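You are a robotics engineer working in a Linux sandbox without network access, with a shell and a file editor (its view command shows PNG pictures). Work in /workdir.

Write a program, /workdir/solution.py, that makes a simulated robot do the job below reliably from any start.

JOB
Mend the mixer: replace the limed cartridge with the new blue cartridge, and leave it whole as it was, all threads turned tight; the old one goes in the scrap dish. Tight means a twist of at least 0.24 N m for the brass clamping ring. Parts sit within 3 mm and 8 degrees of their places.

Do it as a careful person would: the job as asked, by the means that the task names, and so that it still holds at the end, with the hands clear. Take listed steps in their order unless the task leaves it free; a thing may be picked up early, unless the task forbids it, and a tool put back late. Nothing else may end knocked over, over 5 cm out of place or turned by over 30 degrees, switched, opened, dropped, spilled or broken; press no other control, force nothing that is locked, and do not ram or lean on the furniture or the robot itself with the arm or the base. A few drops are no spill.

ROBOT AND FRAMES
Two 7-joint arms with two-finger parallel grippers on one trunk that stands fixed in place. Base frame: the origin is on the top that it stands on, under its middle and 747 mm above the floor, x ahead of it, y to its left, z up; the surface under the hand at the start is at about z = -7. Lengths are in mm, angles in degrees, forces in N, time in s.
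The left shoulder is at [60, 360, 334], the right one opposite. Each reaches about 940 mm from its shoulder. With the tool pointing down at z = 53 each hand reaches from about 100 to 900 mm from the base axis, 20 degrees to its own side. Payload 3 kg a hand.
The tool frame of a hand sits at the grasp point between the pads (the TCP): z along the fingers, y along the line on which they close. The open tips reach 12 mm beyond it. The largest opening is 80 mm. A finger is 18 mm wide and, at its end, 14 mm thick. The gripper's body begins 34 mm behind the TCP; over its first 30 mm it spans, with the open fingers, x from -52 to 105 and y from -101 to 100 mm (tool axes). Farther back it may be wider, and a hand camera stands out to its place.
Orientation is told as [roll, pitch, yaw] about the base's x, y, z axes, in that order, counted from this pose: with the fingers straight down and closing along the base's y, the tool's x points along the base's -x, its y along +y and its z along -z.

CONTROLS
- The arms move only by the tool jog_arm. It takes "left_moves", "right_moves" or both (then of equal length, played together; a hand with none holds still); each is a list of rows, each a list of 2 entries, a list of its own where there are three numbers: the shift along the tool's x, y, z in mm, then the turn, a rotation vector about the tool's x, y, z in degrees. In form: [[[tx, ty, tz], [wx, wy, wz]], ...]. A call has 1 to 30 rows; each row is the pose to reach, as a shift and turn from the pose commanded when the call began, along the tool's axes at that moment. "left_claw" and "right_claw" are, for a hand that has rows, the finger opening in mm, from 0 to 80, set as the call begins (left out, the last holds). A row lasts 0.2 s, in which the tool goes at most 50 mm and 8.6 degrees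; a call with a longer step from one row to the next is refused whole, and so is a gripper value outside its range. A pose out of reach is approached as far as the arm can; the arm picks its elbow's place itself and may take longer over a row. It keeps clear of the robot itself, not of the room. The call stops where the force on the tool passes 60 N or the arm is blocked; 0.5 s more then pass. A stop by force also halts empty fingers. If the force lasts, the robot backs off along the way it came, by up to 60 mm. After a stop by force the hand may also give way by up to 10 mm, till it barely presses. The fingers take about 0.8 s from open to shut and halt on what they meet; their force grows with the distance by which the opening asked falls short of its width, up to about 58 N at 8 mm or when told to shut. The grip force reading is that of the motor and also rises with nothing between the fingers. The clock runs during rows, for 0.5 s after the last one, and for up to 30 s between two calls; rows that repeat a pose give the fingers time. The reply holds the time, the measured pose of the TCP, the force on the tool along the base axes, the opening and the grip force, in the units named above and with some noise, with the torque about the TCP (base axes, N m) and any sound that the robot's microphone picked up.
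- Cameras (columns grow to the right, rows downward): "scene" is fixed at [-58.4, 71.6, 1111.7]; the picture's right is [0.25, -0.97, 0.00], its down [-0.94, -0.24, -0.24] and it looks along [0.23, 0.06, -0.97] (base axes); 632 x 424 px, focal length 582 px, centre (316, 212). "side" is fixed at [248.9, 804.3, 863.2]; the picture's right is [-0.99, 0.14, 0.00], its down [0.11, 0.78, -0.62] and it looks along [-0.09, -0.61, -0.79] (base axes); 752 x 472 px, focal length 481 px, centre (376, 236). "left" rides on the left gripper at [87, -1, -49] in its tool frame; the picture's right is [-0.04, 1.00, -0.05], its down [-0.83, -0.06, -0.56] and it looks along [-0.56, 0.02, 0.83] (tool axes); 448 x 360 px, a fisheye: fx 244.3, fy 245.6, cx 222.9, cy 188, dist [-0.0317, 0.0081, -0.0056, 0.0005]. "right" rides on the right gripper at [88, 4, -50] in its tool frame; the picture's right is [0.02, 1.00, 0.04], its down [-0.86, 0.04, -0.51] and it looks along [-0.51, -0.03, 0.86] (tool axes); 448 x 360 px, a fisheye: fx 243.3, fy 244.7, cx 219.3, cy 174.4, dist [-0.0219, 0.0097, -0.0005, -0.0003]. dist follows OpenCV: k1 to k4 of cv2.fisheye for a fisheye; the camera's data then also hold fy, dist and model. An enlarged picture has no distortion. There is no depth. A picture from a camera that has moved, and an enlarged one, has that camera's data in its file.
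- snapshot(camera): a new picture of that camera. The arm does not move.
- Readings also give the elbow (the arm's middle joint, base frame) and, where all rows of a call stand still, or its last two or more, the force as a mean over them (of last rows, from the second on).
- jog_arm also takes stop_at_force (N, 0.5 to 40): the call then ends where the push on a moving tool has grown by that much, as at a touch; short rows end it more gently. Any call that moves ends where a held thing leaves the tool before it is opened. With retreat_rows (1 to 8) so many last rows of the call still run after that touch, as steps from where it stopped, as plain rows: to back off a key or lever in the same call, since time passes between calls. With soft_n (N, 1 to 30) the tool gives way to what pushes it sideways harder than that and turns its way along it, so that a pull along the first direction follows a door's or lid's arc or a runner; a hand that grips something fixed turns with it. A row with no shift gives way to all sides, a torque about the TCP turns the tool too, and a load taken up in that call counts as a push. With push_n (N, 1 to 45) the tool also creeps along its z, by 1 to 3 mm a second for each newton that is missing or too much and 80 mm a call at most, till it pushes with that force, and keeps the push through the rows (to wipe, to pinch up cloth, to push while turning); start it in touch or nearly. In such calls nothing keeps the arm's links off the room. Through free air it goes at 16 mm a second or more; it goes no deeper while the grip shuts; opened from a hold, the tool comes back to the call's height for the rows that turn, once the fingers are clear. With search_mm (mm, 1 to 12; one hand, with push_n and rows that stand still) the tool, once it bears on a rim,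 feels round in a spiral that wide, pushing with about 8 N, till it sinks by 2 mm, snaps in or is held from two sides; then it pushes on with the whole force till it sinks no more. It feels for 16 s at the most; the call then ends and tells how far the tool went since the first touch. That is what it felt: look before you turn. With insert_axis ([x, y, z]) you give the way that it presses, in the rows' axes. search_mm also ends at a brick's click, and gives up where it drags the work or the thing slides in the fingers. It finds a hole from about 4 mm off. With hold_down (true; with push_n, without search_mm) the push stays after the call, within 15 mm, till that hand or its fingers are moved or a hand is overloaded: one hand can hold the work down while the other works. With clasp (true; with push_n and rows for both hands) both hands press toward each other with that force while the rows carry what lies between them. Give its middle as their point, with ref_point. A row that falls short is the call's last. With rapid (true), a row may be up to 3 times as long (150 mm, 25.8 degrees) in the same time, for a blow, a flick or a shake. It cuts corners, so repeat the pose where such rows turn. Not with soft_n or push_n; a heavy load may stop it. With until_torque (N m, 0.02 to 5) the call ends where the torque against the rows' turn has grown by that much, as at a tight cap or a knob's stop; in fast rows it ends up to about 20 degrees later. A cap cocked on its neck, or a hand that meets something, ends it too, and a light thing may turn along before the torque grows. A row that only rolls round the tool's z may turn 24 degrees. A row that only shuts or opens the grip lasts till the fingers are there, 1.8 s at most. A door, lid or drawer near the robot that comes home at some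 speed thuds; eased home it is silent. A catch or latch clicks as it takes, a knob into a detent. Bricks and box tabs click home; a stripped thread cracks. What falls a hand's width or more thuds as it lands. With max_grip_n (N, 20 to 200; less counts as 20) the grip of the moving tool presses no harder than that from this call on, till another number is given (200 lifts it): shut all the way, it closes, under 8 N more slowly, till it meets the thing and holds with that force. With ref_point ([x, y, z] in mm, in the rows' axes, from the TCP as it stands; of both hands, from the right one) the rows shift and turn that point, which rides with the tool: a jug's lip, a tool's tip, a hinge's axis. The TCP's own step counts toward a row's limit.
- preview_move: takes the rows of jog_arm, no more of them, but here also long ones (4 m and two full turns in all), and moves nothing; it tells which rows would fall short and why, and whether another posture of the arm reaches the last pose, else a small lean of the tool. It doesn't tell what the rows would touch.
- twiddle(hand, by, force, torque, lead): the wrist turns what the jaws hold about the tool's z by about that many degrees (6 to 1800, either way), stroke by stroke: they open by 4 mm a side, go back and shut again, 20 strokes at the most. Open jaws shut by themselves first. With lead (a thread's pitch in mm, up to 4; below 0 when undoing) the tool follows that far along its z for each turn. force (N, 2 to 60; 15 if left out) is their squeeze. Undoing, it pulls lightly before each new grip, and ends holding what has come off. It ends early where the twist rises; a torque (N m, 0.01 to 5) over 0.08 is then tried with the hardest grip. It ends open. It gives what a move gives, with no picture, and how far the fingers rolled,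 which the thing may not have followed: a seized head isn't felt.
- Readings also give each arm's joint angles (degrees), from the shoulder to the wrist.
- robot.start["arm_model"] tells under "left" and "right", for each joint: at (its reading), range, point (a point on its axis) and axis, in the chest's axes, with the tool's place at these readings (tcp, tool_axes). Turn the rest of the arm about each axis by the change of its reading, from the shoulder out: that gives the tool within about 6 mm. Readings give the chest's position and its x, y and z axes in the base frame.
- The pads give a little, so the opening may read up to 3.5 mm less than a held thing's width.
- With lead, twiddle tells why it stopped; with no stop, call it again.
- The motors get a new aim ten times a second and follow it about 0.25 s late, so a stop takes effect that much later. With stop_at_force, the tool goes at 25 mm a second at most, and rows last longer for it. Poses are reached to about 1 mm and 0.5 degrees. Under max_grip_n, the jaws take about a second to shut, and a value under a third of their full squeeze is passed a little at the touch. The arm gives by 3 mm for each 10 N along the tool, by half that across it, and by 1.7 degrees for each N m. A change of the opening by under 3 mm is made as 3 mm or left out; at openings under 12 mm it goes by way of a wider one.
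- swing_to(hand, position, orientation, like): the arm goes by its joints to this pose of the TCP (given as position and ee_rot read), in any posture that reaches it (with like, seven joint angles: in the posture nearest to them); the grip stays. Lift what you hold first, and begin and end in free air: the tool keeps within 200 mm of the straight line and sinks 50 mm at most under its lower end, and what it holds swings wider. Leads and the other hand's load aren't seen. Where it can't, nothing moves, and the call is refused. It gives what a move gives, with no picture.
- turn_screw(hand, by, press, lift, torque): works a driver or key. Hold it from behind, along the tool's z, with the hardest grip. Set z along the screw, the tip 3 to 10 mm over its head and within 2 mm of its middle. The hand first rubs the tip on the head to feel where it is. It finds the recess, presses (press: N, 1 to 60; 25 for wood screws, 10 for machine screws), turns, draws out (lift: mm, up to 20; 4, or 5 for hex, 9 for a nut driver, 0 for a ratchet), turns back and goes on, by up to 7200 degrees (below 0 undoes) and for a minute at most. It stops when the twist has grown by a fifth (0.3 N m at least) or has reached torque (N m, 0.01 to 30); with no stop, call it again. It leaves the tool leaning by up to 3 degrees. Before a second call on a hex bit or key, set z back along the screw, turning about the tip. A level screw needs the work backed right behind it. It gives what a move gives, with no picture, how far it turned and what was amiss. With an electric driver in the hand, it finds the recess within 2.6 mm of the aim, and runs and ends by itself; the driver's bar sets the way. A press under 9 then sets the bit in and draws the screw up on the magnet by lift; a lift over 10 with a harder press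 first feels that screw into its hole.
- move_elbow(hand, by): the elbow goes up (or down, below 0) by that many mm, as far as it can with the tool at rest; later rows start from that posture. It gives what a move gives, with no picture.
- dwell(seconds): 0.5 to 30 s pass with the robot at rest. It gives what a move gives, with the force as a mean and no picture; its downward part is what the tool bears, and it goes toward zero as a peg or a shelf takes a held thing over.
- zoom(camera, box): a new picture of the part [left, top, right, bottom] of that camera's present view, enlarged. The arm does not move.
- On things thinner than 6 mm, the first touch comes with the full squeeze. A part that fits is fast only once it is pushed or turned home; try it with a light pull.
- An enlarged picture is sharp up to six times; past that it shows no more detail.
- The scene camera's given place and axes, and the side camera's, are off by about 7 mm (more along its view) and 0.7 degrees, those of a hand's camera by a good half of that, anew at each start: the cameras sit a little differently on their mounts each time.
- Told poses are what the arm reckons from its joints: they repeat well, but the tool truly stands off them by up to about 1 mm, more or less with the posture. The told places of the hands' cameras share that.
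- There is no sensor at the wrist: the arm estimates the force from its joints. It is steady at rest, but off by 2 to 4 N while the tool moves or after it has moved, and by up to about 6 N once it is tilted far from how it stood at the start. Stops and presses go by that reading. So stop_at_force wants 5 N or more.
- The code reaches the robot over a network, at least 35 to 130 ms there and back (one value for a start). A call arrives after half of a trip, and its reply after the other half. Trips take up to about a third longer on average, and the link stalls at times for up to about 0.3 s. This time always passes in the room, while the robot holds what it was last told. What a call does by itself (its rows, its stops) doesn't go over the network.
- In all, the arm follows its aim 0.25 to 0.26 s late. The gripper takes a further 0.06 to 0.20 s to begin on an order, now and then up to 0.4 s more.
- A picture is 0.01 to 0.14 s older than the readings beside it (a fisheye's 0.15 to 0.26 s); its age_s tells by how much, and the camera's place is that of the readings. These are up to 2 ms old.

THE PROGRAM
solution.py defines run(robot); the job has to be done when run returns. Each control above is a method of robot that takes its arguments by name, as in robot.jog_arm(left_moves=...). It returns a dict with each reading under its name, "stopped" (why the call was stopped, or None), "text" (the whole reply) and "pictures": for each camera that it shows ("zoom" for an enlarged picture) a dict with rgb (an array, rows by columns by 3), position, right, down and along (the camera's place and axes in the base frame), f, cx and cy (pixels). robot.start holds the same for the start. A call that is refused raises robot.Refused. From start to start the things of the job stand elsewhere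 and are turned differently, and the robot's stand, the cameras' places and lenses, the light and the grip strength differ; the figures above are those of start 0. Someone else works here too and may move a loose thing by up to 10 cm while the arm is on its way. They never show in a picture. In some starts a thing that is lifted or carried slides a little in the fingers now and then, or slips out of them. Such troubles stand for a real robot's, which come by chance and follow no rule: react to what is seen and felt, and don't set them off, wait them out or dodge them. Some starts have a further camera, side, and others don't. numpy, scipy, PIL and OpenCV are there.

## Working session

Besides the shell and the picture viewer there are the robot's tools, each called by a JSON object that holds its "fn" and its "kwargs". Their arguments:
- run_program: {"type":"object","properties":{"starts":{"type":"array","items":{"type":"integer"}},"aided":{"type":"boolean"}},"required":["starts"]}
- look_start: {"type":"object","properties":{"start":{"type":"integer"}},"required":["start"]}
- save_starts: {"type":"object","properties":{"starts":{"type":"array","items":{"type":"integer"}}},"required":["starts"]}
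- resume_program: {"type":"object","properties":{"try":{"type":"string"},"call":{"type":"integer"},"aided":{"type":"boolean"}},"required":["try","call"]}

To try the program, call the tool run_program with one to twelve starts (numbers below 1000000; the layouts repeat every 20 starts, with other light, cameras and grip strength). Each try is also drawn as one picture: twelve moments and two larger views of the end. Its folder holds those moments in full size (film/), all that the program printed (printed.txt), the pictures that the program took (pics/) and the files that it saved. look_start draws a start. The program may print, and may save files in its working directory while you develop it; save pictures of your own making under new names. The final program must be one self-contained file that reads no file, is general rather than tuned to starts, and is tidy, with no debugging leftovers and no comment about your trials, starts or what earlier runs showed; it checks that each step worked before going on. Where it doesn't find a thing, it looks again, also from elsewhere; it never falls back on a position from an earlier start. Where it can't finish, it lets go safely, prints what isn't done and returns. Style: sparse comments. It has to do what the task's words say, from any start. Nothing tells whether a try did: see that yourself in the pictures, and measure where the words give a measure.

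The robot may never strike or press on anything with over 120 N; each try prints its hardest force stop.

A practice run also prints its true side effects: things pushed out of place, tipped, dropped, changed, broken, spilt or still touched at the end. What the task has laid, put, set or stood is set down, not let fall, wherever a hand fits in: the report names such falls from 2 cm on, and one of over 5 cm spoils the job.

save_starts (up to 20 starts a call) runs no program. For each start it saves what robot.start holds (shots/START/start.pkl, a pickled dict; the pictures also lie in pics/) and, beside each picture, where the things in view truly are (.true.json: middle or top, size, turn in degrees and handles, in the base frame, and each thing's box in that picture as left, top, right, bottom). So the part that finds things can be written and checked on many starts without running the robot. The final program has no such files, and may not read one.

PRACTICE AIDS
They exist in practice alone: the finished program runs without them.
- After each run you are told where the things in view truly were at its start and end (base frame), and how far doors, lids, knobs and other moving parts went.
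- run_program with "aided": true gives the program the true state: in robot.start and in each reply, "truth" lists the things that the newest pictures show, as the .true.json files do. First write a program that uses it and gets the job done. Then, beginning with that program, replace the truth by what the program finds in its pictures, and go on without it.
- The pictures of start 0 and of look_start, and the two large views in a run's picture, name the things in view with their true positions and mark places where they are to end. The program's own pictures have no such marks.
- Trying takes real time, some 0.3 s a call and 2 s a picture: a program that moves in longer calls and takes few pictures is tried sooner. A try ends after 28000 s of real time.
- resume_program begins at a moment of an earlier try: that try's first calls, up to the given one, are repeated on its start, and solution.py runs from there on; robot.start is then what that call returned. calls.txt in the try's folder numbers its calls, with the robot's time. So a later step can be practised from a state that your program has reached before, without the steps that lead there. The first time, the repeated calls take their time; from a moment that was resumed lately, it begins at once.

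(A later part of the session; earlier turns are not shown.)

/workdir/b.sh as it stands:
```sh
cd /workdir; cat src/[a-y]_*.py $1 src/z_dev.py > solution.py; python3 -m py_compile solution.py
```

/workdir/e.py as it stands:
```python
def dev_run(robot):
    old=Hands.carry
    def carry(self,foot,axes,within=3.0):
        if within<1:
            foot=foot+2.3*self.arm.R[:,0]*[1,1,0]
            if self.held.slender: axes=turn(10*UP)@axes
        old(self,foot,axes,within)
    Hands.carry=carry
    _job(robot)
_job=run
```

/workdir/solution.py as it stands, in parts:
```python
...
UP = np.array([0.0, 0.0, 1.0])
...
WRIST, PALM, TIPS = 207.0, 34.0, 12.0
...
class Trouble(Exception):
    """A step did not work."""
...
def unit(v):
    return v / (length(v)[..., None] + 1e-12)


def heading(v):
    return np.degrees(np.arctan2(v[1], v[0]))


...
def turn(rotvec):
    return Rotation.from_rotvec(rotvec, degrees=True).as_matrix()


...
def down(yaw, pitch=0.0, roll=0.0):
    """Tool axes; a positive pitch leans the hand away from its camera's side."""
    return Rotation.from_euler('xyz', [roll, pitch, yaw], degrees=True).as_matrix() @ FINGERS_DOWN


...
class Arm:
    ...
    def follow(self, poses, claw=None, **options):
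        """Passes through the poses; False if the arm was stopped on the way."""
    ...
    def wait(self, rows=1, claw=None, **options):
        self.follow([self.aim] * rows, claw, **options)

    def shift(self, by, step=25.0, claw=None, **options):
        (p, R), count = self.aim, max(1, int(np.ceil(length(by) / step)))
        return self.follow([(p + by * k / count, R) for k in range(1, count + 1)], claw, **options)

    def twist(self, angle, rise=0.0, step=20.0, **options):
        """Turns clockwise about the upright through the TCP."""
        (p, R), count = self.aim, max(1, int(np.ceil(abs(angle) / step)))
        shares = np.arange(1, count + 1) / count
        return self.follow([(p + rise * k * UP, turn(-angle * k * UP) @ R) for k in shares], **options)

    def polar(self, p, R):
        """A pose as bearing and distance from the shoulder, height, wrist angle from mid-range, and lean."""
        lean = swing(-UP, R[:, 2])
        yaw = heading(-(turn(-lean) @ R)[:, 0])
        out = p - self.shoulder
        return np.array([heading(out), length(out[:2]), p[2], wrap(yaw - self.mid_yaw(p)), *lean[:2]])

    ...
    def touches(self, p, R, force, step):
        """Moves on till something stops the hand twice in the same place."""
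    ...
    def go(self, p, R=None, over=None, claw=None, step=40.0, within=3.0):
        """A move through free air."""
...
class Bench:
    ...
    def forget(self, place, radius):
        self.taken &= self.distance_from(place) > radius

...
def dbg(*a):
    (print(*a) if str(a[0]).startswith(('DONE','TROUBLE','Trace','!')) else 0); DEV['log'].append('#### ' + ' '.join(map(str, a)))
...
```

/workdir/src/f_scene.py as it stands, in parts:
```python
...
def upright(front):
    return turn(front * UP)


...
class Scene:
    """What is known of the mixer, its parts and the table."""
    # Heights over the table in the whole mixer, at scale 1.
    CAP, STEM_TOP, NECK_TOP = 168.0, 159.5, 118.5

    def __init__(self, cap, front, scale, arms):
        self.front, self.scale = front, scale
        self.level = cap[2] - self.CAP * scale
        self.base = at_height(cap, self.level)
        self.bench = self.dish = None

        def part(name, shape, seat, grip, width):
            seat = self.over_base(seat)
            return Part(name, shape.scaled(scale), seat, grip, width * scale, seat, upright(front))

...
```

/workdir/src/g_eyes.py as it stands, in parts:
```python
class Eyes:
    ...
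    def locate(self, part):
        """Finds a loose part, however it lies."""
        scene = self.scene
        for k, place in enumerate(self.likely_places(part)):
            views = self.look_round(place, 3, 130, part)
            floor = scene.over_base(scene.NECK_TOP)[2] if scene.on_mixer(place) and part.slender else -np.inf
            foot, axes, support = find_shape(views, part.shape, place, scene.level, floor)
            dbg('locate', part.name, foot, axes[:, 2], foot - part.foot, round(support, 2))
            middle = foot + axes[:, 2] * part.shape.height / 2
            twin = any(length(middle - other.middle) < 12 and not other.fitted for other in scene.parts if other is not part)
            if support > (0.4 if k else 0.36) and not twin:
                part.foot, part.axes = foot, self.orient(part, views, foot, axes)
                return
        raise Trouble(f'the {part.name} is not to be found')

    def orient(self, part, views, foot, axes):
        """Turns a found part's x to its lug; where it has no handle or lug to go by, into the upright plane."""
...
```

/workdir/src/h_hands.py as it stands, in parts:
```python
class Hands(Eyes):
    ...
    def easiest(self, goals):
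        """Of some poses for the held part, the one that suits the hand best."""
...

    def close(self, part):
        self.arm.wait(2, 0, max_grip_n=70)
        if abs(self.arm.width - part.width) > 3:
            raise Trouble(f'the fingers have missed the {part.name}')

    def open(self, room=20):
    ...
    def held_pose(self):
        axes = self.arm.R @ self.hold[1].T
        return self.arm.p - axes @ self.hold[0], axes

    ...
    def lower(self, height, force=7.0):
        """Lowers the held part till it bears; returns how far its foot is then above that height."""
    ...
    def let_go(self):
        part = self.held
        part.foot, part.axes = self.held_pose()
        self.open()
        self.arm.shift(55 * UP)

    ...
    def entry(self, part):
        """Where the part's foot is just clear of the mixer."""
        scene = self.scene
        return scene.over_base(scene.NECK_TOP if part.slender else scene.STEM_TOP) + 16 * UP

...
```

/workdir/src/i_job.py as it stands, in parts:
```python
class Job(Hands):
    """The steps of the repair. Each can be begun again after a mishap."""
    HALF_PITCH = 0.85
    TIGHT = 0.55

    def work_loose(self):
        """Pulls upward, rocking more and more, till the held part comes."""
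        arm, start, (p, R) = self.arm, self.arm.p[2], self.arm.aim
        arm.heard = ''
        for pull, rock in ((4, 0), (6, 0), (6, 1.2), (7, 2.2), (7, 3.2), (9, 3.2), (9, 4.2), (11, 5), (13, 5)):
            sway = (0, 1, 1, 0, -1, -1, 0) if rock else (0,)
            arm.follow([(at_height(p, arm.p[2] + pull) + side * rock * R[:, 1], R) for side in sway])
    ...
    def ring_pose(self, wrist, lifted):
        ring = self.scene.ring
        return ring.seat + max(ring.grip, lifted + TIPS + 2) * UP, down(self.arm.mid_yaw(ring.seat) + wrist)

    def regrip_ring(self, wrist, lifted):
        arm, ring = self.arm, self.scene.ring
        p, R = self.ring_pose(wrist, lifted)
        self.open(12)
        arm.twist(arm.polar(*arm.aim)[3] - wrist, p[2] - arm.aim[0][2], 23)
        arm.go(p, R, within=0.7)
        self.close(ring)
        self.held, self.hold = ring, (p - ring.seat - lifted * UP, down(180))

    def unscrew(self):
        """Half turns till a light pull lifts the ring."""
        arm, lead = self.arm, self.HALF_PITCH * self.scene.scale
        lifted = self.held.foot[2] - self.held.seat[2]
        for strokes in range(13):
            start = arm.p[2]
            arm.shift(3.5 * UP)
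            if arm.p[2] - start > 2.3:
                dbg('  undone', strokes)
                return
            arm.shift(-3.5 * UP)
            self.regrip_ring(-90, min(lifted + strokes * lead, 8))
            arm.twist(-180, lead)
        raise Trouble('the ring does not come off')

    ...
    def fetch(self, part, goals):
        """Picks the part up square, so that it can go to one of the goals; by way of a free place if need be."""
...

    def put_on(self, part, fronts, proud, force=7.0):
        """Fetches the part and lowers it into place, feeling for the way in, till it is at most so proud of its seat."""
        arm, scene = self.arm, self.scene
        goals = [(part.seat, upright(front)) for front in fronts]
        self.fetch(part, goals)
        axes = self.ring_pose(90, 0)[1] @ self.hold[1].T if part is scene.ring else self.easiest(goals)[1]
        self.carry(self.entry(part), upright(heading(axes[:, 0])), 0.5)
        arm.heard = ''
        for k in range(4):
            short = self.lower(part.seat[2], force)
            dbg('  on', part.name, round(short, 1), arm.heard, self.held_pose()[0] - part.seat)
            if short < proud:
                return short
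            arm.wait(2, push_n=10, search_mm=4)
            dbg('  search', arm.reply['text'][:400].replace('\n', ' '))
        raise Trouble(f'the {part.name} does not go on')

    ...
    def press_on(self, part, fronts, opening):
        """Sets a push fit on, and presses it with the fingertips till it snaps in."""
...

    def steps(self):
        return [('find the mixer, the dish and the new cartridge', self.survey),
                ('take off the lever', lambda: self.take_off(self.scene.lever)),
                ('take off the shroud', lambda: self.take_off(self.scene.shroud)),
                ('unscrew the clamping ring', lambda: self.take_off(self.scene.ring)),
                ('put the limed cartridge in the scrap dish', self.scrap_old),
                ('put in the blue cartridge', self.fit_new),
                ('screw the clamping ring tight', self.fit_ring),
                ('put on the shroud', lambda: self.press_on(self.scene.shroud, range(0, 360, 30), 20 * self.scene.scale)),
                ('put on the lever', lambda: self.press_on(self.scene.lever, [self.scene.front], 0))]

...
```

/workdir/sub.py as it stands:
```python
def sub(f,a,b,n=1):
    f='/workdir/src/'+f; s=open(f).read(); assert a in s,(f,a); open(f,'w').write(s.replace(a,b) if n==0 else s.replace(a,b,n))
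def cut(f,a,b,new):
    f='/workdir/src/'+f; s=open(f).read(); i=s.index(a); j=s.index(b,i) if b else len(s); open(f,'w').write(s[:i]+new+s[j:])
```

```bash
cd /workdir && sed -n '366,484p' runs/039_start41/log.txt | sed 's/ q\[.*\] / /; s/jog_arm r//; s/<attempt.*dev_run//; s/<attempt//' | cut -c1-190
```

```text
260 lower<put_on<fit_ring  t399.8 {'stop_at_force': 10.0} p[261.7, 151.5, 119.7] [-0.2, -0.3, -156.3] F[-3.2, -1.1, 1.4] Tz0.02 w37.7/36.0  
        T brass clamping ring [262.0, 152.0, 111.0] y37.0 t1 z[105.0, 117.0]
261 lower<put_on<fit_ring  t401.2 {'stop_at_force': 7.0} p[261.9, 151.3, 119.7] [-0.1, -0.3, -156.3] F[-1.8, -2.4, -0.7] Tz0.0 w37.7/36.1 stopped in row 4 (right hand): the force on the tool
        T brass clamping ring [262.0, 151.0, 111.0] y37.0 t1 z[105.0, 117.0]
262 lower<put_on<fit_ring  t402.6 {'stop_at_force': 7.0} p[261.9, 151.5, 119.7] [-0.1, -0.3, -156.3] F[0.0, -2.2, -1.4] Tz0.0 w37.7/36.1 stopped in row 4 (right hand): the force on the tool 
        T brass clamping ring [262.0, 152.0, 111.0] y37.0 t1 z[105.0, 117.0]
####   on ring 9.4  [ 2.3 -0.   9.4]
263 fit_ring  t406.2 {'until_torque': 0.6} p[261.5, 151.2, 119.9] [0.0, -0.7, 23.7] F[-2.6, -0.6, -0.1] Tz0.08 w37.7/36.4  
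        T brass clamping ring [262.0, 151.0, 111.0] y-143.0 t1 z[105.0, 117.0]
264 open<regrip_ring<fit_ring  t407.2 {'right_claw': 49.7} p[261.5, 151.3, 118.8] [-0.3, -0.3, 23.7] F[-0.1, -1.3, -2.3] Tz0.12 w49.7/0.0  
        T blue cartridge [259.0, 152.0, 105.0] y-74.0 t0 z[70.0, 140.0]
        T brass clamping ring [261.0, 151.0, 110.0] y-142.0 t14 z[98.0, 122.0]
265 regrip_ring<fit_ring  t409.4  p[262.2, 151.2, 118.2] [-0.1, -0.2, -156.2] F[-0.2, 0.3, -0.6] Tz0.07 w49.7/0.0  
266 regrip_ring<fit_ring  t410.4  p[259.6, 151.5, 118.0] [0.3, 0.1, -156.6] F[-1.7, -1.1, -1.2] Tz0.03 w49.7/0.2  
267 close<regrip_ring<fit_ring  t412.4 {'max_grip_n': 70, 'right_claw': 0.0} p[259.8, 151.2, 117.8] [0.4, 0.1, -156.6] F[-0.9, -0.3, -2.0] Tz0.06 w38.2/36.2  
        T brass clamping ring [261.0, 152.0, 110.0] y-140.0 t12 z[98.0, 121.0]
268 fit_ring  t416.0 {'until_torque': 0.6} p[259.5, 152.2, 117.9] [0.1, -0.1, 23.1] F[-3.0, 2.3, 0.0] Tz0.05 w38.2/36.0  
        T blue cartridge [259.0, 151.0, 105.0] y-77.0 t1 z[70.0, 140.0]
        T brass clamping ring [259.0, 152.0, 110.0] y39.0 t13 z[98.0, 122.0]
269 open<regrip_ring<fit_ring  t417.1 {'right_claw': 50.2} p[259.7, 151.8, 117.4] [0.1, -0.1, 23.6] F[-1.7, -1.6, -2.1] Tz0.07 w50.2/0.1  
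        T blue cartridge [258.0, 151.0, 105.0] y-77.0 t0 z[70.0, 140.0]
        T brass clamping ring [258.0, 152.0, 110.0] y40.0 t15 z[97.0, 122.0]
270 regrip_ring<fit_ring  t419.3  p[260.0, 151.2, 117.3] [0.1, 0.4, -156.0] F[-1.8, -1.1, -1.5] Tz0.09 w50.2/0.1  
271 regrip_ring<fit_ring  t420.1  p[259.7, 151.3, 117.3] [0.0, 0.4, -156.2] F[-2.4, -0.9, -1.9] Tz0.07 w50.2/0.1  
272 close<regrip_ring<fit_ring  t422.1 {'max_grip_n': 70, 'right_claw': 0.0} p[259.5, 151.8, 117.6] [0.2, 0.2, -156.2] F[-3.2, -3.1, -2.8] Tz0.0 w38.0/35.7  
        T blue cartridge [258.0, 151.0, 105.0] y-77.0 t1 z[70.0, 140.0]
        T brass clamping ring [259.0, 152.0, 110.0] y41.0 t13 z[98.0, 122.0]
273 fit_ring  t425.7 {'until_torque': 0.6} p[259.8, 151.5, 117.4] [-0.1, -0.1, 23.5] F[-1.0, -2.8, 0.8] Tz0.02 w38.0/35.5  
        T blue cartridge [259.0, 152.0, 105.0] y-78.0 t1 z[70.0, 140.0]
        T brass clamping ring [261.0, 152.0, 109.0] y-140.0 t12 z[98.0, 121.0]
274 open<regrip_ring<fit_ring  t426.7 {'right_claw': 50.0} p[260.0, 151.4, 116.1] [-0.1, -0.1, 23.4] F[-1.3, -0.7, 0.6] Tz0.03 w49.9/0.1  
        T blue cartridge [259.0, 152.0, 105.0] y-78.0 t0 z[70.0, 140.0]
275 regrip_ring<fit_ring  t428.9  p[259.9, 151.3, 116.2] [0.3, 0.4, -156.0] F[-0.1, -2.1, -2.1] Tz0.08 w49.9/0.0  
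276 regrip_ring<fit_ring  t429.8  p[259.7, 151.5, 116.3] [0.2, 0.4, -156.4] F[0.1, -1.9, -2.8] Tz0.08 w49.9/0.0  
277 close<regrip_ring<fit_ring  t431.5 {'max_grip_n': 70, 'right_claw': 0.0} p[259.8, 151.3, 116.3] [0.2, 0.4, -156.5] F[-0.1, -1.6, -2.4] Tz0.06 w38.0/35.9  
        T brass clamping ring [261.0, 152.0, 109.0] y-140.0 t11 z[98.0, 121.0]
278 fit_ring  t435.1 {'until_torque': 0.6} p[260.1, 152.0, 116.6] [0.0, -0.2, 23.1] F[-0.9, 0.2, -0.8] Tz0.05 w38.0/35.8  
        T blue cartridge [259.0, 151.0, 105.0] y-86.0 t1 z[70.0, 140.0]
        T brass clamping ring [259.0, 152.0, 110.0] y40.0 t12 z[98.0, 121.0]
279 open<regrip_ring<fit_ring  t436.2 {'right_claw': 50.0} p[259.6, 151.1, 115.4] [0.0, -0.2, 23.6] F[0.1, -0.7, -2.7] Tz0.15 w49.9/0.1  
        T blue cartridge [258.0, 151.0, 105.0] y-86.0 t1 z[70.0, 140.0]
        T brass clamping ring [259.0, 152.0, 109.0] y40.0 t13 z[97.0, 122.0]
280 regrip_ring<fit_ring  t438.5  p[259.8, 151.8, 115.4] [0.0, 0.3, -156.2] F[0.1, -1.2, -1.8] Tz0.04 w49.9/0.1  
281 regrip_ring<fit_ring  t439.3  p[259.5, 151.9, 115.5] [0.0, 0.4, -156.5] F[-0.3, -1.7, -2.5] Tz0.03 w49.9/0.0  
282 close<regrip_ring<fit_ring  t440.5 {'max_grip_n': 70, 'right_claw': 0.0} p[259.5, 151.9, 115.5] [0.0, 0.4, -156.5] F[-0.3, -1.6, -2.5] Tz0.03 w38.0/35.7  
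        T blue cartridge [258.0, 152.0, 105.0] y-86.0 t1 z[70.0, 140.0]
283 fit_ring  t444.1 {'until_torque': 0.6} p[260.0, 151.5, 115.4] [0.1, -0.1, 23.4] F[-2.1, -0.1, -1.5] Tz0.0 w38.0/35.8  
        T blue cartridge [259.0, 152.0, 105.0] y-84.0 t0 z[70.0, 140.0]
        T brass clamping ring [261.0, 152.0, 109.0] y-140.0 t12 z[98.0, 121.0]
284 open<regrip_ring<fit_ring  t445.2 {'right_claw': 50.0} p[260.0, 151.5, 115.4] [0.0, -0.2, 23.5] F[-2.4, 0.0, -1.3] Tz0.02 w49.9/0.1  
        T blue cartridge [259.0, 151.0, 105.0] y-84.0 t0 z[70.0, 140.0]
        T brass clamping ring [262.0, 151.0, 109.0] y-140.0 t14 z[97.0, 122.0]
285 regrip_ring<fit_ring  t447.4  p[259.4, 151.3, 115.0] [0.0, 0.4, -155.9] F[-0.5, -1.7, -3.6] Tz0.01 w49.9/0.1  
286 regrip_ring<fit_ring  t448.3  p[259.2, 151.1, 115.0] [0.0, 0.4, -156.4] F[-2.6, -1.3, -2.5] Tz0.04 w49.9/0.1  
287 regrip_ring<fit_ring  t449.1  p[260.2, 151.7, 115.1] [0.3, -0.1, -156.4] F[-1.9, -0.4, -2.6] Tz0.11 w49.9/0.0  
288 close<regrip_ring<fit_ring  t450.5 {'max_grip_n': 70, 'right_claw': 0.0} p[260.2, 151.6, 115.1] [0.3, 0.0, -156.4] F[-1.6, -1.3, -2.0] Tz0.1 w38.0/35.4  
        T blue cartridge [259.0, 152.0, 105.0] y-84.0 t1 z[70.0, 140.0]
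        T brass clamping ring [261.0, 152.0, 109.0] y-139.0 t13 z[97.0, 122.0]
289 fit_ring  t454.1 {'until_torque': 0.6} p[260.1, 152.0, 115.1] [-0.1, 0.0, 23.4] F[-2.6, -0.2, -0.4] Tz0.09 w38.0/36.3  
        T blue cartridge [258.0, 151.0, 105.0] y-86.0 t1 z[70.0, 140.0]
        T brass clamping ring [259.0, 152.0, 110.0] y41.0 t12 z[98.0, 121.0]
290 open<regrip_ring<fit_ring  t455.2 {'right_claw': 50.0} p[259.8, 152.0, 113.9] [-0.2, 0.0, 23.4] F[-3.1, -0.8, -1.8] Tz0.1 w49.9/0.1  
        T blue cartridge [258.0, 152.0, 105.0] y-86.0 t0 z[70.0, 140.0]
        T brass clamping ring [259.0, 152.0, 109.0] y41.0 t12 z[98.0, 121.0]
291 regrip_ring<fit_ring  t457.4  p[259.8, 151.7, 114.1] [0.0, 0.0, -155.9] F[-2.2, 0.9, -2.1] Tz0.04 w49.9/0.1  
292 regrip_ring<fit_ring  t458.2  p[259.6, 151.7, 114.0] [0.0, 0.0, -156.4] F[-1.3, 0.9, -1.3] Tz0.06 w49.9/0.0  
293 close<regrip_ring<fit_ring  t460.2 {'max_grip_n': 70, 'right_claw': 0.0} p[259.6, 151.8, 114.1] [0.0, 0.0, -156.4] F[-1.2, 1.1, -1.5] Tz0.03 w38.2/35.8  
294 fit_ring  t463.8 {'until_torque': 0.6} p[260.1, 151.4, 114.1] [0.0, 0.1, 23.5] F[-0.7, -2.6, 1.2] Tz0.12 w38.0/36.2  
        T blue cartridge [259.0, 152.0, 105.0] y-86.0 t0 z[70.0, 140.0]
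        T brass clamping ring [261.0, 152.0, 109.0] y-139.0 t12 z[98.0, 121.0]
295 open<regrip_ring<fit_ring  t464.8 {'right_claw': 50.0} p[260.4, 151.2, 113.0] [0.0, 0.2, 23.5] F[-1.8, -0.2, -1.4] Tz0.03 w49.9/0.2  
        T brass clamping ring [261.0, 152.0, 109.0] y-139.0 t12 z[97.0, 121.0]
296 regrip_ring<fit_ring  t467.0  p[260.7, 151.6, 113.4] [0.1, 0.3, -156.2] F[-0.8, -0.1, -3.2] Tz0.03 w49.9/0.1  
297 regrip_ring<fit_ring  t467.9  p[260.5, 151.6, 113.4] [0.1, 0.3, -156.6] F[-1.3, -0.5, -1.4] Tz0.04 w49.9/0.0  
298 close<regrip_ring<fit_ring  t469.7 {'max_grip_n': 70, 'right_claw': 0.0} p[260.6, 151.5, 113.4] [0.1, 0.2, -156.2] F[-2.2, 0.0, -2.6] Tz0.03 w38.0/35.6  
        T blue cartridge [259.0, 152.0, 105.0] y-85.0 t1 z[70.0, 140.0]
        T brass clamping ring [261.0, 152.0, 109.0] y-139.0 t12 z[98.0, 121.0]
299 fit_ring  t473.3 {'until_torque': 0.6} p[259.6, 152.0, 113.3] [0.1, -0.1, 23.2] F[-2.5, -0.8, -1.5] Tz-0.07 w38.0/35.6  
        T blue cartridge [258.0, 151.0, 105.0] y-86.0 t1 z[70.0, 140.0]
        T brass clamping ring [259.0, 152.0, 110.0] y40.0 t12 z[98.0, 121.0]
300 open<regrip_ring<fit_ring  t474.3 {'right_claw': 50.0} p[260.6, 151.4, 112.3] [0.1, -0.1, 23.7] F[-1.7, -0.6, -2.0] Tz0.01 w49.9/0.0  
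        T blue cartridge [258.0, 152.0, 105.0] y-86.0 t0 z[70.0, 140.0]
        T brass clamping ring [259.0, 152.0, 109.0] y41.0 t12 z[98.0, 121.0]
301 regrip_ring<fit_ring  t476.6  p[260.4, 151.3, 113.0] [0.0, 0.0, -156.0] F[-2.0, -2.1, -1.4] Tz0.15 w49.9/0.0  
302 regrip_ring<fit_ring  t477.4  p[260.3, 151.5, 113.1] [0.0, -0.1, -156.5] F[-2.6, -1.7, -1.1] Tz0.17 w49.9/0.1  
303 close<regrip_ring<fit_ring  t479.4 {'max_grip_n': 70, 'right_claw': 0.0} p[260.0, 151.8, 113.1] [-0.1, 0.0, -156.5] F[-0.3, -1.9, -1.8] Tz0.15 w38.0/35.8  
        T brass clamping ring [259.0, 152.0, 109.0] y41.0 t11 z[98.0, 121.0]
304 fit_ring  t483.0 {'until_torque': 0.6} p[259.4, 151.7, 111.7] [-0.5, 0.0, 23.3] F[-3.5, -2.8, -0.6] Tz0.07 w38.0/35.5  
        T blue cartridge [259.0, 152.0, 105.0] y-83.0 t1 z[70.0, 140.0]
        T brass clamping ring [260.0, 152.0, 108.0] y-139.0 t6 z[99.0, 117.0]
305 open<regrip_ring<fit_ring  t484.0 {'right_claw': 50.0} p[259.6, 151.9, 112.2] [-0.1, 0.2, 23.5] F[-3.0, -0.2, -2.9] Tz-0.02 w49.9/0.0  
        T brass clamping ring [260.0, 152.0, 106.0] y-139.0 t0 z[100.0, 112.0]
306 regrip_ring<fit_ring  t486.3  p[259.5, 152.1, 111.9] [0.1, 0.2, -155.8] F[-0.3, 0.1, -2.7] Tz0.03 w49.9/0.0  
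307 regrip_ring<fit_ring  t487.1  p[260.1, 152.0, 112.0] [0.1, 0.0, -156.3] F[-2.6, -0.4, -3.7] Tz0.04 w49.9/0.1  
308 close<regrip_ring<fit_ring  t488.5 {'max_grip_n': 70, 'right_claw': 0.0} p[260.3, 151.8, 112.1] [0.1, 0.0, -156.4] F[-2.3, -1.1, -2.4] Tz0.04 w37.7/36.2  
309 fit_ring  t492.2 {'until_torque': 0.6} p[259.7, 151.6, 111.2] [0.0, 0.0, 23.5] F[-3.5, 0.0, -2.3] Tz0.02 w37.7/35.8  
        T brass clamping ring [260.0, 152.0, 106.0] y41.0 t0 z[99.0, 112.0]
310 open<regrip_ring<fit_ring  t493.2 {'right_claw': 49.7} p[259.7, 151.6, 111.2] [0.0, 0.0, 23.6] F[-3.1, -0.3, -2.3] Tz0.04 w49.7/0.1  
311 regrip_ring<fit_ring  t495.4  p[260.7, 151.8, 111.0] [0.2, 0.1, -155.9] F[-1.6, -1.1, -2.2] Tz0.04 w49.7/0.0  
312 regrip_ring<fit_ring  t496.3  p[260.5, 151.9, 111.0] [0.1, 0.0, -156.4] F[-0.7, 0.0, -1.2] Tz0.03 w49.7/0.0  
313 close<regrip_ring<fit_ring  t497.7 {'max_grip_n': 70, 'right_claw': 0.0} p[260.5, 151.9, 111.0] [0.1, 0.0, -156.4] F[-0.7, 0.1, -1.1] Tz0.04 w37.7/35.4  
314 fit_ring  t501.3 {'until_torque': 0.6} p[259.6, 151.5, 110.6] [0.1, 0.0, 23.4] F[-2.9, -2.5, 0.3] Tz0.03 w37.7/35.3  
        T brass clamping ring [260.0, 152.0, 105.0] y-139.0 t0 z[99.0, 111.0]
315 open<regrip_ring<fit_ring  t502.8 {'right_claw': 49.7} p[259.6, 151.5, 110.7] [0.1, 0.0, 23.2] F[0.2, 0.4, 0.0] Tz0.05 w49.7/0.0  
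        T brass clamping ring [260.0, 152.0, 105.0] y-140.0 t0 z[99.0, 111.0]
316 regrip_ring<fit_ring  t505.0  p[260.0, 152.0, 110.1] [0.1, 0.0, -156.1] F[-2.9, -0.3, -3.5] Tz0.07 w49.7/0.0  
317 regrip_ring<fit_ring  t505.9  p[259.7, 152.2, 110.1] [0.1, 0.0, -156.5] F[-1.4, -1.3, -2.2] Tz0.08 w49.7/0.0  
318 close<regrip_ring<fit_ring  t507.6 {'max_grip_n': 70, 'right_claw': 0.0} p[259.8, 151.9, 110.1] [0.2, 0.0, -156.5] F[-1.8, -1.9, -3.0] Tz0.14 w37.7/35.8  
319 fit_ring  t511.3 {'until_torque': 0.6} p[259.9, 151.9, 109.5] [0.1, 0.0, 23.5] F[-1.2, -0.7, 0.4] Tz-0.09 w37.7/36.0  
        T brass clamping ring [260.0, 152.0, 104.0] y40.0 t0 z[98.0, 110.0]
320 open<regrip_ring<fit_ring  t512.3 {'right_claw': 49.7} p[259.9, 151.9, 109.4] [0.1, 0.0, 23.5] F[-0.7, -0.7, 0.1] Tz-0.07 w49.7/0.0  
321 regrip_ring<fit_ring  t514.6  p[260.1, 152.0, 109.9] [0.3, 0.2, -156.0] F[-2.1, -1.6, -3.4] Tz0.07 w49.7/0.0  
322 regrip_ring<fit_ring  t515.5  p[260.1, 152.0, 109.9] [0.2, 0.1, -156.5] F[-2.1, -0.8, -3.5] Tz0.08 w49.7/0.1  
323 close<regrip_ring<fit_ring  t516.7 {'max_grip_n': 70, 'right_claw': 0.0} p[260.1, 152.0, 109.8] [0.2, 0.1, -156.5] F[-2.8, -0.4, -3.1] Tz0.09 w37.7/35.6  
#### ! screw the clamping ring tight: the ring does not get tight
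324 lift_clear<recover  t518.5  p[260.0, 151.9, 140.9] [0.2, 0.2, -156.5] F[-1.2, -0.1, -5.7] Tz0.03 w7.3/36.1 stopped in row 5 (right hand): the held thing left the tool; the commanded pose
        T blue cartridge [258.0, 151.0, 107.0] y-83.0 t0 z[73.0, 142.0]
        T brass clamping ring [260.0, 152.0, 104.0] y46.0 t0 z[98.0, 110.0]
325 open<recover  t519.5 {'right_claw': 27.3} p[260.0, 151.9, 141.0] [0.2, 0.2, -156.5] F[-1.4, -0.5, -4.6] Tz0.02 w27.3/0.1  
```

```bash
cd /workdir && for d in runs/0[23]*; do [ -f $d/log.txt ] && echo "${d##*/} $(grep -E '^#### +(cap |on ring|tight|undone)' $d/log.txt | cut -c6-60 | tr -s ' ' | sed 's/stopped.*//' | tr '\n' '|')"; done | grep "on ring"
```

```text
037_start34 cap [248.7 158.4 154.3] 191.9 0.954 0.16 8| undone 6| on ring 4.2 | tight 5 44 [0.17, 0.53, 0.35, 0.57] 67.4 |
037_start35 cap [302.8 142.5 158.6] 185.0 0.967 0.17 8| undone 5| on ring 3.8 | tight 5 91 [-0.2, 0.26, 1.58, 1.55] 44.9 |
037_start36 cap [293.7 3.6 165.2] 187.2 1.002 0.15 8| undone 6| on ring 5.2 | tight 6 11 [-0.14, -0.16, 0.14, 0.4] 35.7 |
037_start37 cap [250.1 28.5 152.9] 193.5 0.911 0.2 8| undone 6| on ring 3.9 | tight 6 55 [-0.22, 0.26, 0.17, 0.55] 40.0 |
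037_start38 cap [234.2 78.6 166.3] 190.2 1.002 0.14 8| undone 4| on ring 3.8 | tight 5 121 [0.02, -0.16, -0.09, 0.66] 33.4 |
037_start39 cap [309.3 47.2 164.6] 187.1 1.014 0.24 8| undone 6| on ring 4.7 | tight 6 110 [0.05, 0.58, 0.39, 0.49] 35.4 |
037_start40 cap [199.2 76.9 167.6] 192.6 1.041 0.27 8| undone 6| on ring 8.5 | tight 8 43 [-0.12, 0.31, 0.97, 0.91] 34.9 |
037_start41 cap [260.1 151.7 147.8] 189.6 0.916 0.25 8| undone 6| on ring 7.3 | tight 7 99 [0.0, 0.24, 0.18, 0.19] 35.9 |
039_start38 cap [234.4 78.7 166.1] 190.5 1.003 0.17 8| undone 4| on ring 9.7 [2.5 0.8 9.7]| on ring 9.5 [2.4 0.7 9.5]| tight 9 90 |
039_start41 cap [260. 151.7 147.7] 189.6 0.914 0.12 8| undone 6| on ring 9.4 [ 2.3 -0. 9.4]| undone 3| on ring 10.0 [ 2.3 1.2 10. ]|
```

```bash
cd /workdir && for d in runs/03[5-9]*; do [ -f $d/log.txt ] && echo "${d##*/} $(grep -E '^#### +(on [bsl]|press)' $d/log.txt | cut -c6-70 | tr -s ' ' | sed 's/stopped.*//' | tr '\n' '|')"; done; grep -h -A0 "search_mm" runs/039*/calls.txt | head -3; cat runs/039_start41/printed.txt | head -20
```

```text
035_start36 
036_start30 
036_start31  press snap [ 1.1 -2.6 21.4] 1.2 [ 0.1 -0.2 0. ]| press [ -3.8 -11.3 51.3] 0.3 [-0.7 0. 0.1]|
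036_start32  press snap [ 1.5 -4.4 15.7] 1.2 [ 0.4 -0.4 -0.1]|
036_start33 
037_start34  on shroud 1.8 | press snap [ 0.6 -1.9 19. ] [-0.5 -0.2 -0. ]| on lever 0.4 | press snap [-1.7 -5.7 39.4] [-0.7 -0.3 0.1]|
037_start35  on shroud 0.1 snap| on lever 0.9 | press snap [-1.6 -2.7 34.5] [-1.5 0.5 0.3]|
037_start36  on shroud 2.0 | press snap [-1. -2.4 1. ] [-0.2 1. 0. ]| on lever 2.2 | press snap [-0.4 1.6 9.1] [-1.5 0.3 0.8]|
037_start37  on shroud 0.7 | press snap [-0.4 -1.9 20.6] [-0.3 -0.4 -0.1]| on lever 16.0 |
037_start38  on shroud 0.4 | press snap [-2. 1.3 1.4] [0.3 0.2 0.8]| on lever -0.0 | press snap [-6.8 -8.8 41.9] [ 0.5 -1.1 0.1]|
037_start39  on shroud 0.9 | press snap [ 0.4 -0.3 9. ] [-0.5 -0.9 -0.2]| on lever 17.1 | on lever 17.0 | on lever 16.6 | on lever 0.1 | press snap [-1.2 -1.2 14.6] [-0.4 0.2 0.4]|
037_start40  on shroud 1.5 | press snap [-1.5 -4.7 29.1] [-0.2 -0.3 -0.1]| on lever 1.8 | press snap [0.2 1.3 0. ] [0.3 0.6 1.2]|
037_start41  on shroud 14.0 | on shroud 1.9 | press snap [-6. -3.1 27.7] [-0.3 -0.2 -0.3]|
038_start20 
039_start38  on blue cartridge 6.9 [1. 1.5 6.9]| on blue cartridge 6.9 [0.4 1.2 6.9]| on blue cartridge 7.3 [-1.2 -0.5 7.3]| on blue cartridge 6.6 [-0.2 0.1 6.6]| on blue cartridge 7.4 [-0.3 0.8 7.4]| on blue cartridge 6.5 [-0.1 0.8 6.5]| on blue cartridge 0.2 [0.6 0.9 0.2]| on shroud 4.9 [1.5 0.3 4.9]| on shroud 0.3 snap [0.1 0.2 0.3]| on lever 1.7 [-0.5 0.1 1.7]| press snap [-5. -3.8 46. ] [-1.9 -0.1 0.6]|
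039_start41  on blue cartridge 6.6 [-0.6 -0. 6.6]| on blue cartridge -0.3 [-0.3 -0. -0.3]|
! screw the clamping ring tight: the ring does not get tight
! screw the clamping ring tight: the ring does not get tight
! screw the clamping ring tight: the hand cannot get at the ring
! screw the clamping ring tight: the hand cannot get at the ring
TROUBLE Not done: screw the clamping ring tight
calls 471 time 786.5
```

```bash
cd /workdir && cp -r src /tmp/src_039 && python3 - <<'E'
from sub import *
cut('i_job.py','    def put_on(','    def steps(','''    def put_on(self, part, fronts, proud):
        """Fetches the part and lowers it into place, feeling for the way in, till it is at most so proud of its seat."""
        arm, scene = self.arm, self.scene
        goals = [(part.seat, upright(front)) for front in fronts]
        self.fetch(part, goals)
        axes = self.ring_pose(90, 0)[1] @ self.hold[1].T if part is scene.ring else self.easiest(goals)[1]
        self.carry(self.entry(part), upright(heading(axes[:, 0])), 0.5)
        arm.heard = ''
        for k in range(1, 6):
            short = self.lower(part.seat[2], 15 if part.slender else 7)
            dbg('  on', part.name, round(short, 1), arm.heard, self.held_pose()[0] - part.seat)
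            if short < proud:
                return short
            (p, R), push = arm.aim, min(10 * k, 35) if part.slender else 10
            if part.slender and abs(short - scene.LUG_DEPTH * scene.scale) < 2:
                arm.follow([(p, turn(min(15 * k, 45) * np.sin(a) * UP) @ R) for a in np.linspace(0, 2 * np.pi, 30)], push_n=push)
            else:
                arm.wait(2, push_n=push, search_mm=4)
        raise Trouble(f'the {part.name} does not go on')

    def press_home(self, part, fronts, opening):
        """Sets the part on and presses it with the fingertips till it snaps in; the cartridge, till it is down."""
        arm, top = self.arm, part.seat + (part.shape.height + TIPS) * UP

        def home():
            return arm.p[2] < top[2] + 1.5 if part.slender else 'snap' in arm.heard

        self.put_on(part, fronts, 4)
        self.let_go()
        if not home():
            R, inward = down(heading(-arm.R[:, 0])), unit((arm.shoulder - top) * [1, 1, 0])
            arm.go(top + 30 * UP, R, claw=opening)
            arm.go(top + 9 * UP, within=0.7)
            arm.touches(top - 6 * UP, R, 6, 1.5)
            dbg('  touch', arm.heard, arm.force, arm.p - top)
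            for _ in range(14):
                if home() or arm.force[2] > 49:
                    break
                arm.shift(2 * (0.17 * inward - UP), 1)
            dbg('  press', arm.heard, arm.force, arm.p - top)
        part.fitted = home()
        arm.shift(70 * UP)
        if not part.fitted:
            raise Trouble(f'the {part.name} does not go home')
        part.foot = part.seat

    def tighten(self, lead):
        """One stroke of up to half a turn; returns the twist that the ring bore."""
        arm = self.arm
        free = arm.twist(180, -lead, 6, until_torque=2 * self.TIGHT)
        twists = [arm.torque]
        while not free and len(twists) < 7 and twists[-1] < 2.3 * self.TIGHT:
            arm.twist(1.5)
            twists.append(arm.torque)
        self.open(12)
        dbg('  tq', round(90 - arm.polar(*arm.aim)[3]), twists, arm.torque)
        return max(twists) - arm.torque

    def fit_ring(self):
        ring, scale = self.scene.ring, self.scene.scale
        lifted, lead = self.put_on(ring, range(0, 360, 30), 6.4 * scale), self.HALF_PITCH * scale
        for strokes in range(1, 13):
            if self.tighten(lead) > 1.5 * self.TIGHT:
                break
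            self.regrip_ring(90, max(0, lifted - strokes * lead), 40 if strokes < 9 else 70)
        dbg('  tight', strokes)
        if not 3 < strokes < 12:
            raise Trouble('the ring does not run on its thread')
        ring.foot, ring.fitted = ring.seat, True
        self.arm.shift(55 * UP)

''')
sub('i_job.py','TIGHT = 0.55','TIGHT = 0.24')
sub('i_job.py',"def regrip_ring(self, wrist, lifted):","def regrip_ring(self, wrist, lifted, squeeze):")
sub('i_job.py',"""        self.open(12)
        arm.twist(arm.polar""","""        arm.twist(arm.polar""")
sub('i_job.py',"self.close(ring)","self.close(ring, squeeze)")
sub('i_job.py',"""            self.regrip_ring(-90, min(lifted + strokes * lead, 8))""","""            self.open(12)
            self.regrip_ring(-90, min(lifted + strokes * lead, 8), 70)""")
sub('i_job.py',"('put in the blue cartridge', self.fit_new)","('put in the blue cartridge', lambda: self.press_home(self.scene.new, [self.scene.front], 0))")
sub('i_job.py',"self.press_on(","self.press_home(",0)
sub('h_hands.py',"""def close(self, part):
        self.arm.wait(2, 0, max_grip_n=70)""","""def close(self, part, squeeze=70):
        self.arm.wait(2, 0, max_grip_n=squeeze)""")
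sub('f_scene.py',"    CAP, STEM_TOP, NECK_TOP = 168.0, 159.5, 118.5\n","    CAP, STEM_TOP, NECK_TOP = 168.0, 159.5, 118.5\n    LUG_DEPTH = 7.0\n")
sub('g_eyes.py',"""self.orient(part, views, foot, axes)
""","""self.orient(part, views, foot, axes)
                scene.bench.forget(middle, 45)
""")
E
sh b.sh e.py; grep -n "def press_home" -A3 solution.py
```

```text
1292:    def press_home(self, part, fronts, opening):
1293-        """Sets the part on and presses it with the fingertips till it snaps in; the cartridge, till it is down."""
1294-        arm, top = self.arm, part.seat + (part.shape.height + TIPS) * UP
1295-
```

```bash
cd /workdir && python3 - <<'E'
from sub import *
cut('i_job.py','        for strokes in range(1, 13):','    def steps(','''        ring.foot = ring.seat
        for strokes in range(12):
            if strokes:
                self.regrip_ring(90, max(0, lifted - strokes * lead), 40 if strokes < 9 else 70)
            if self.tighten(lead) > 1.5 * self.TIGHT:
                ring.fitted = strokes > 2
                break
        dbg('  tight', strokes)
        self.arm.shift(55 * UP)
        if not ring.fitted:
            raise Trouble('the ring does not run on its thread')

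''')
E
sh b.sh e.py
```

```text
(no output)
```

{"fn": "run_program", "kwargs": {"starts": [41,31], "aided": true}}

```text
start 41: the program ran to its end; ended at 911 s after 532 calls; force stops 0; side effects: none; picture: runs/040_start41/film.png
truly, at the start (base frame, mm): blue cartridge middle [325.0, 117.0, 29.0], turned -107.0 degrees; chrome shroud middle [260.0, 152.0, 105.0], turned -80.0 degrees; mixer lever middle [230.0, 147.0, 135.0], turned -80.0 degrees; scrap dish top [151.0, -195.0, -2.0], turned -88.0 degrees; basin mixer leaflet middle [580.0, 387.0, 126.0], turned -78.0 degrees
truly, at the end (base frame, mm): blue cartridge middle [258.0, 152.0, 105.0], turned -75.0 degrees; chrome shroud middle [260.0, 152.0, 105.0], turned -66.0 degrees; mixer lever middle [230.0, 148.0, 135.0], turned -82.0 degrees; limed cartridge middle [149.0, -198.0, 33.0], turned -60.0 degrees; scrap dish top [151.0, -195.0, -2.0], turned -88.0 degrees; basin mixer leaflet middle [580.0, 387.0, 126.0], turned -78.0 degrees
! put on the shroud: the shroud does not go on
! put on the shroud: the shroud has moved
! put on the shroud: the shroud does not go on
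DONE
calls 532 time 911.4

start 31: the program ran to its end; ended at 112 s after 80 calls; force stops 0; side effects: none; picture: runs/040_start31/film.png
truly, at the start (base frame, mm): blue cartridge middle [162.0, -100.0, 33.0], turned -84.0 degrees; chrome shroud middle [288.0, 96.0, 113.0], turned -89.0 degrees; mixer lever middle [255.0, 95.0, 145.0], turned -89.0 degrees; scrap dish top [319.0, -75.0, 0.0], turned -92.0 degrees; basin mixer leaflet middle [572.0, 296.0, 138.0], turned -103.0 degrees
truly, at the end (base frame, mm): blue cartridge middle [162.0, -100.0, 33.0], turned -84.0 degrees; brass clamping ring middle [288.0, 96.0, 109.0], turned -89.0 degrees; chrome shroud middle [429.0, -150.0, 8.0], turned -120.0 degrees; mixer lever middle [461.0, -57.0, 9.0], turned -89.0 degrees; limed cartridge middle [286.0, 96.0, 113.0], turned -89.0 degrees; scrap dish top [319.0, -75.0, 0.0], turned -92.0 degrees
! unscrew the clamping ring: the hand cannot get at the ring
! unscrew the clamping ring: the hand cannot get at the ring
! unscrew the clamping ring: the hand cannot get at the ring
! unscrew the clamping ring: the hand cannot get at the ring
TROUBLE Not done: unscrew the clamping ring
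calls 80 time 111.8
```

```bash
cd /workdir && tail -22 runs/040_start31/log.txt | cut -c1-230; grep -n "####" runs/040_start41/log.txt | grep -v hold | cut -c1-150 | tail -52
```

```text
68 lower<set_down<put_aside<take_off jog_arm r t96.1 {'stop_at_force': 7.0} p[429.1, -150.4, 13.3] [-0.3, 0.1, -30.1] F[1.2, 0.8, 1.2] Tz0.13 w47.8/55.9 q[22, 24, 4, 148, -13, 9, 69] stopped in row 12 (right hand): the force on th
        T chrome shroud [429.0, -151.0, 8.0] y-120.0 t0 z[-4.0, 20.0]
69 lower<set_down<put_aside<take_off jog_arm r t97.4 {'stop_at_force': 7.0} p[429.6, -150.0, 13.2] [-0.3, 0.1, -30.1] F[1.8, 0.6, 0.3] Tz0.12 w47.8/55.5 q[22, 24, 4, 148, -13, 9, 69] stopped in row 4 (right hand): the force on the
        T chrome shroud [430.0, -150.0, 8.0] y-120.0 t0 z[-4.0, 20.0]
####   set 0.1
70 open<let_go<set_down<put_aside jog_arm r t98.4 {'right_claw': 67.8} p[428.7, -150.0, 13.2] [-0.3, 0.1, -30.1] F[2.2, 0.0, -0.1] Tz0.12 w67.8/0.1 q[23, 24, 4, 148, -13, 8, 69]  
        T chrome shroud [429.0, -150.0, 8.0] y-120.0 t0 z[-4.0, 19.0]
71 let_go<set_down<put_aside<take_off jog_arm r t99.5  p[428.5, -151.2, 68.1] [-0.1, 0.0, -29.7] F[2.2, 1.0, -0.3] Tz0.1 w67.8/0.1 q[18, 14, 9, 151, -8, 16, 65]  
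#### ! unscrew the clamping ring: the hand cannot get at the ring
72 open<recover<attempt<dev_run jog_arm r t100.8 {'right_claw': 80.0} p[428.5, -151.2, 67.8] [-0.2, 0.0, -29.7] F[2.1, 0.8, -0.3] Tz0.1 w79.8/0.0 q[18, 14, 9, 151, -8, 16, 65]  
73 recover<attempt<dev_run jog_arm r t103.1  p[428.1, -150.9, 240.3] [-0.2, 0.0, -29.7] F[0.2, 0.4, 1.7] Tz0.1 w79.8/0.0 q[17, -14, 12, 148, 4, 45, 56]  
#### ! unscrew the clamping ring: the hand cannot get at the ring
74 open<recover<attempt<dev_run jog_arm r t104.0 {'right_claw': 80.0} p[428.0, -150.9, 240.3] [-0.2, 0.0, -29.7] F[0.1, 0.3, 1.8] Tz-0.07 w79.8/0.2 q[17, -14, 12, 148, 4, 45, 56]  
75 recover<attempt<dev_run jog_arm r t105.1  p[427.7, -151.2, 301.0] [-0.1, 0.0, -29.7] F[1.4, 0.9, -0.6] Tz0.12 w79.8/0.0 q[18, -20, 12, 144, 5, 56, 56]  
#### ! unscrew the clamping ring: the hand cannot get at the ring
76 open<recover<attempt<dev_run jog_arm r t105.9 {'right_claw': 80.0} p[427.7, -151.2, 300.5] [-0.2, 0.0, -29.7] F[1.4, 0.7, -0.8] Tz0.11 w79.8/0.0 q[18, -20, 12, 144, 5, 56, 56]  
77 recover<attempt<dev_run jog_arm r t106.7  p[427.7, -151.2, 300.5] [-0.2, 0.0, -29.7] F[1.3, 0.9, -0.9] Tz0.11 w79.8/0.1 q[18, -20, 12, 144, 5, 56, 56]  
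#### ! unscrew the clamping ring: the hand cannot get at the ring
78 open<recover<attempt<dev_run jog_arm r t107.5 {'right_claw': 80.0} p[427.7, -151.2, 300.5] [-0.2, 0.0, -29.7] F[1.4, 0.8, -0.7] Tz0.11 w79.8/0.1 q[18, -20, 12, 144, 5, 56, 56]  
79 recover<attempt<dev_run jog_arm r t108.3  p[427.7, -151.2, 300.5] [-0.2, 0.0, -29.7] F[1.5, 0.8, -0.7] Tz0.11 w79.8/0.0 q[18, -20, 12, 144, 5, 56, 56]  
80 park<dev_run jog_arm r t111.8  p[399.4, -451.6, 479.4] [0.2, 0.0, 0.2] F[2.2, 0.8, 0.9] Tz0.06 w79.8/0.1 q[10, -40, -18, 132, -11, 87, -3]  
#### TROUBLE Not done: unscrew the clamping ring
330:####   press  [-1.6  1.6 -3.3] [-0.4 -0.  -0.2]
344:#### locate ring [449.6  65.2  -5.2] [0. 0. 1.] [0.1 0.1 0.2] 0.56
346:#### plan ring 0 [260.  151.7 110. ] [ 0.  0. -1.]
349:####   still ring [-0.2 -0.1 -0.3] 0.61
374:####   on ring 8.8  [1.9 0.1 8.8]
380:####   on ring 4.1  [0.1 0.2 4.1]
384:####   tq 181 [0.04] 0.07
391:####   tq 180 [0.08] 0.1
398:####   tq 180 [0.11] 0.09
405:####   tq 180 [-0.05] -0.03
412:####   tq 180 [0.01] 0.04
419:####   tq 180 [0.05] 0.05
431:####   tq 87 [-0.3, 0.28, 0.7] -0.03
432:####   tight 6
443:#### locate shroud [354.9 -20.2  -5. ] [0. 0. 1.] [-0.1 -0.1 -0.4] 0.5
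445:#### plan shroud 0 [260.  151.7 108.2] [ 0.  0. -1.]
448:####   still shroud [-0.1 -0.2 -0. ] 0.61
476:####   on shroud 7.8  [2.9 0.9 7.8]
481:####   on shroud 7.2  [2.9 1.7 7.2]
487:####   on shroud 7.0  [3.4 1.7 7. ]
491:####   on shroud 7.0  [3.3 1.8 7. ]
496:####   on shroud 6.9  [3.2 1.9 6.9]
498:#### ! put on the shroud: the shroud does not go on
515:####   set 1.3
528:#### locate shroud [414.1  95.3  -4.8] [0. 0. 1.] [-0.4  0.  -0.1] 0.55
532:#### plan shroud 1 [260.  151.7 108.2] [ 0.  0. -1.]
537:####   still shroud [0.4 0.2 0. ] 0.1
538:#### ! put on the shroud: the shroud has moved
551:#### locate shroud [441.8 113.6  -6.4] [0. 0. 1.] [27.8 18.3 -1.6] 0.13
568:#### locate shroud [386.7  11.3  -4.5] [0. 0. 1.] [-27.4 -84.    0.3] 0.5
572:#### plan shroud 0 [260.  151.7 108.2] [ 0.  0. -1.]
575:####   still shroud [ 0.2  0.1 -0.1] 0.63
602:####   on shroud 14.6  [ 2.4  0.6 14.6]
608:####   on shroud 8.0  [2.8 1.6 8. ]
613:####   on shroud 7.6  [2.6 1.5 7.6]
618:####   on shroud 7.5  [2.7 1.3 7.5]
623:####   on shroud 7.5  [3.  1.3 7.5]
626:#### ! put on the shroud: the shroud does not go on
644:####   set 1.1
656:#### locate shroud [414.4  95.6  -4.6] [0. 0. 1.] [-0.2  0.2  0.3] 0.58
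660:#### plan shroud 1 [260.  151.7 108.2] [ 0.  0. -1.]
663:####   still shroud [ 0.4 -0.3 -0.2] 0.65
692:####   on shroud 3.9  [ 1.5 -0.1  3.9]
702:####   touch  [-3.  -0.9 -0.6] [0.4 0.2 1.3]
716:####   press snap [-5.9 -5.2 30.7] [ 0.1 -0.1  0.1]
727:#### locate lever [259.8 -14.3  -5.1] [0. 0. 1.] [ 0.2  0.1 -0.1] 0.46
729:#### plan lever 0 [260.  151.7 137.6] [ 0.  0. -1.]
732:####   still lever [-0.  -0.2 -0.2] 0.65
763:####   on lever 1.4  [-1.2 -0.1  1.4]
773:####   touch  [-1.2 -0.7 -1. ] [-0.1  0.1  1.6]
779:####   press snap [-2.6 -0.1  9.5] [-0.6 -0.2  0.5]
782:#### DONE
```

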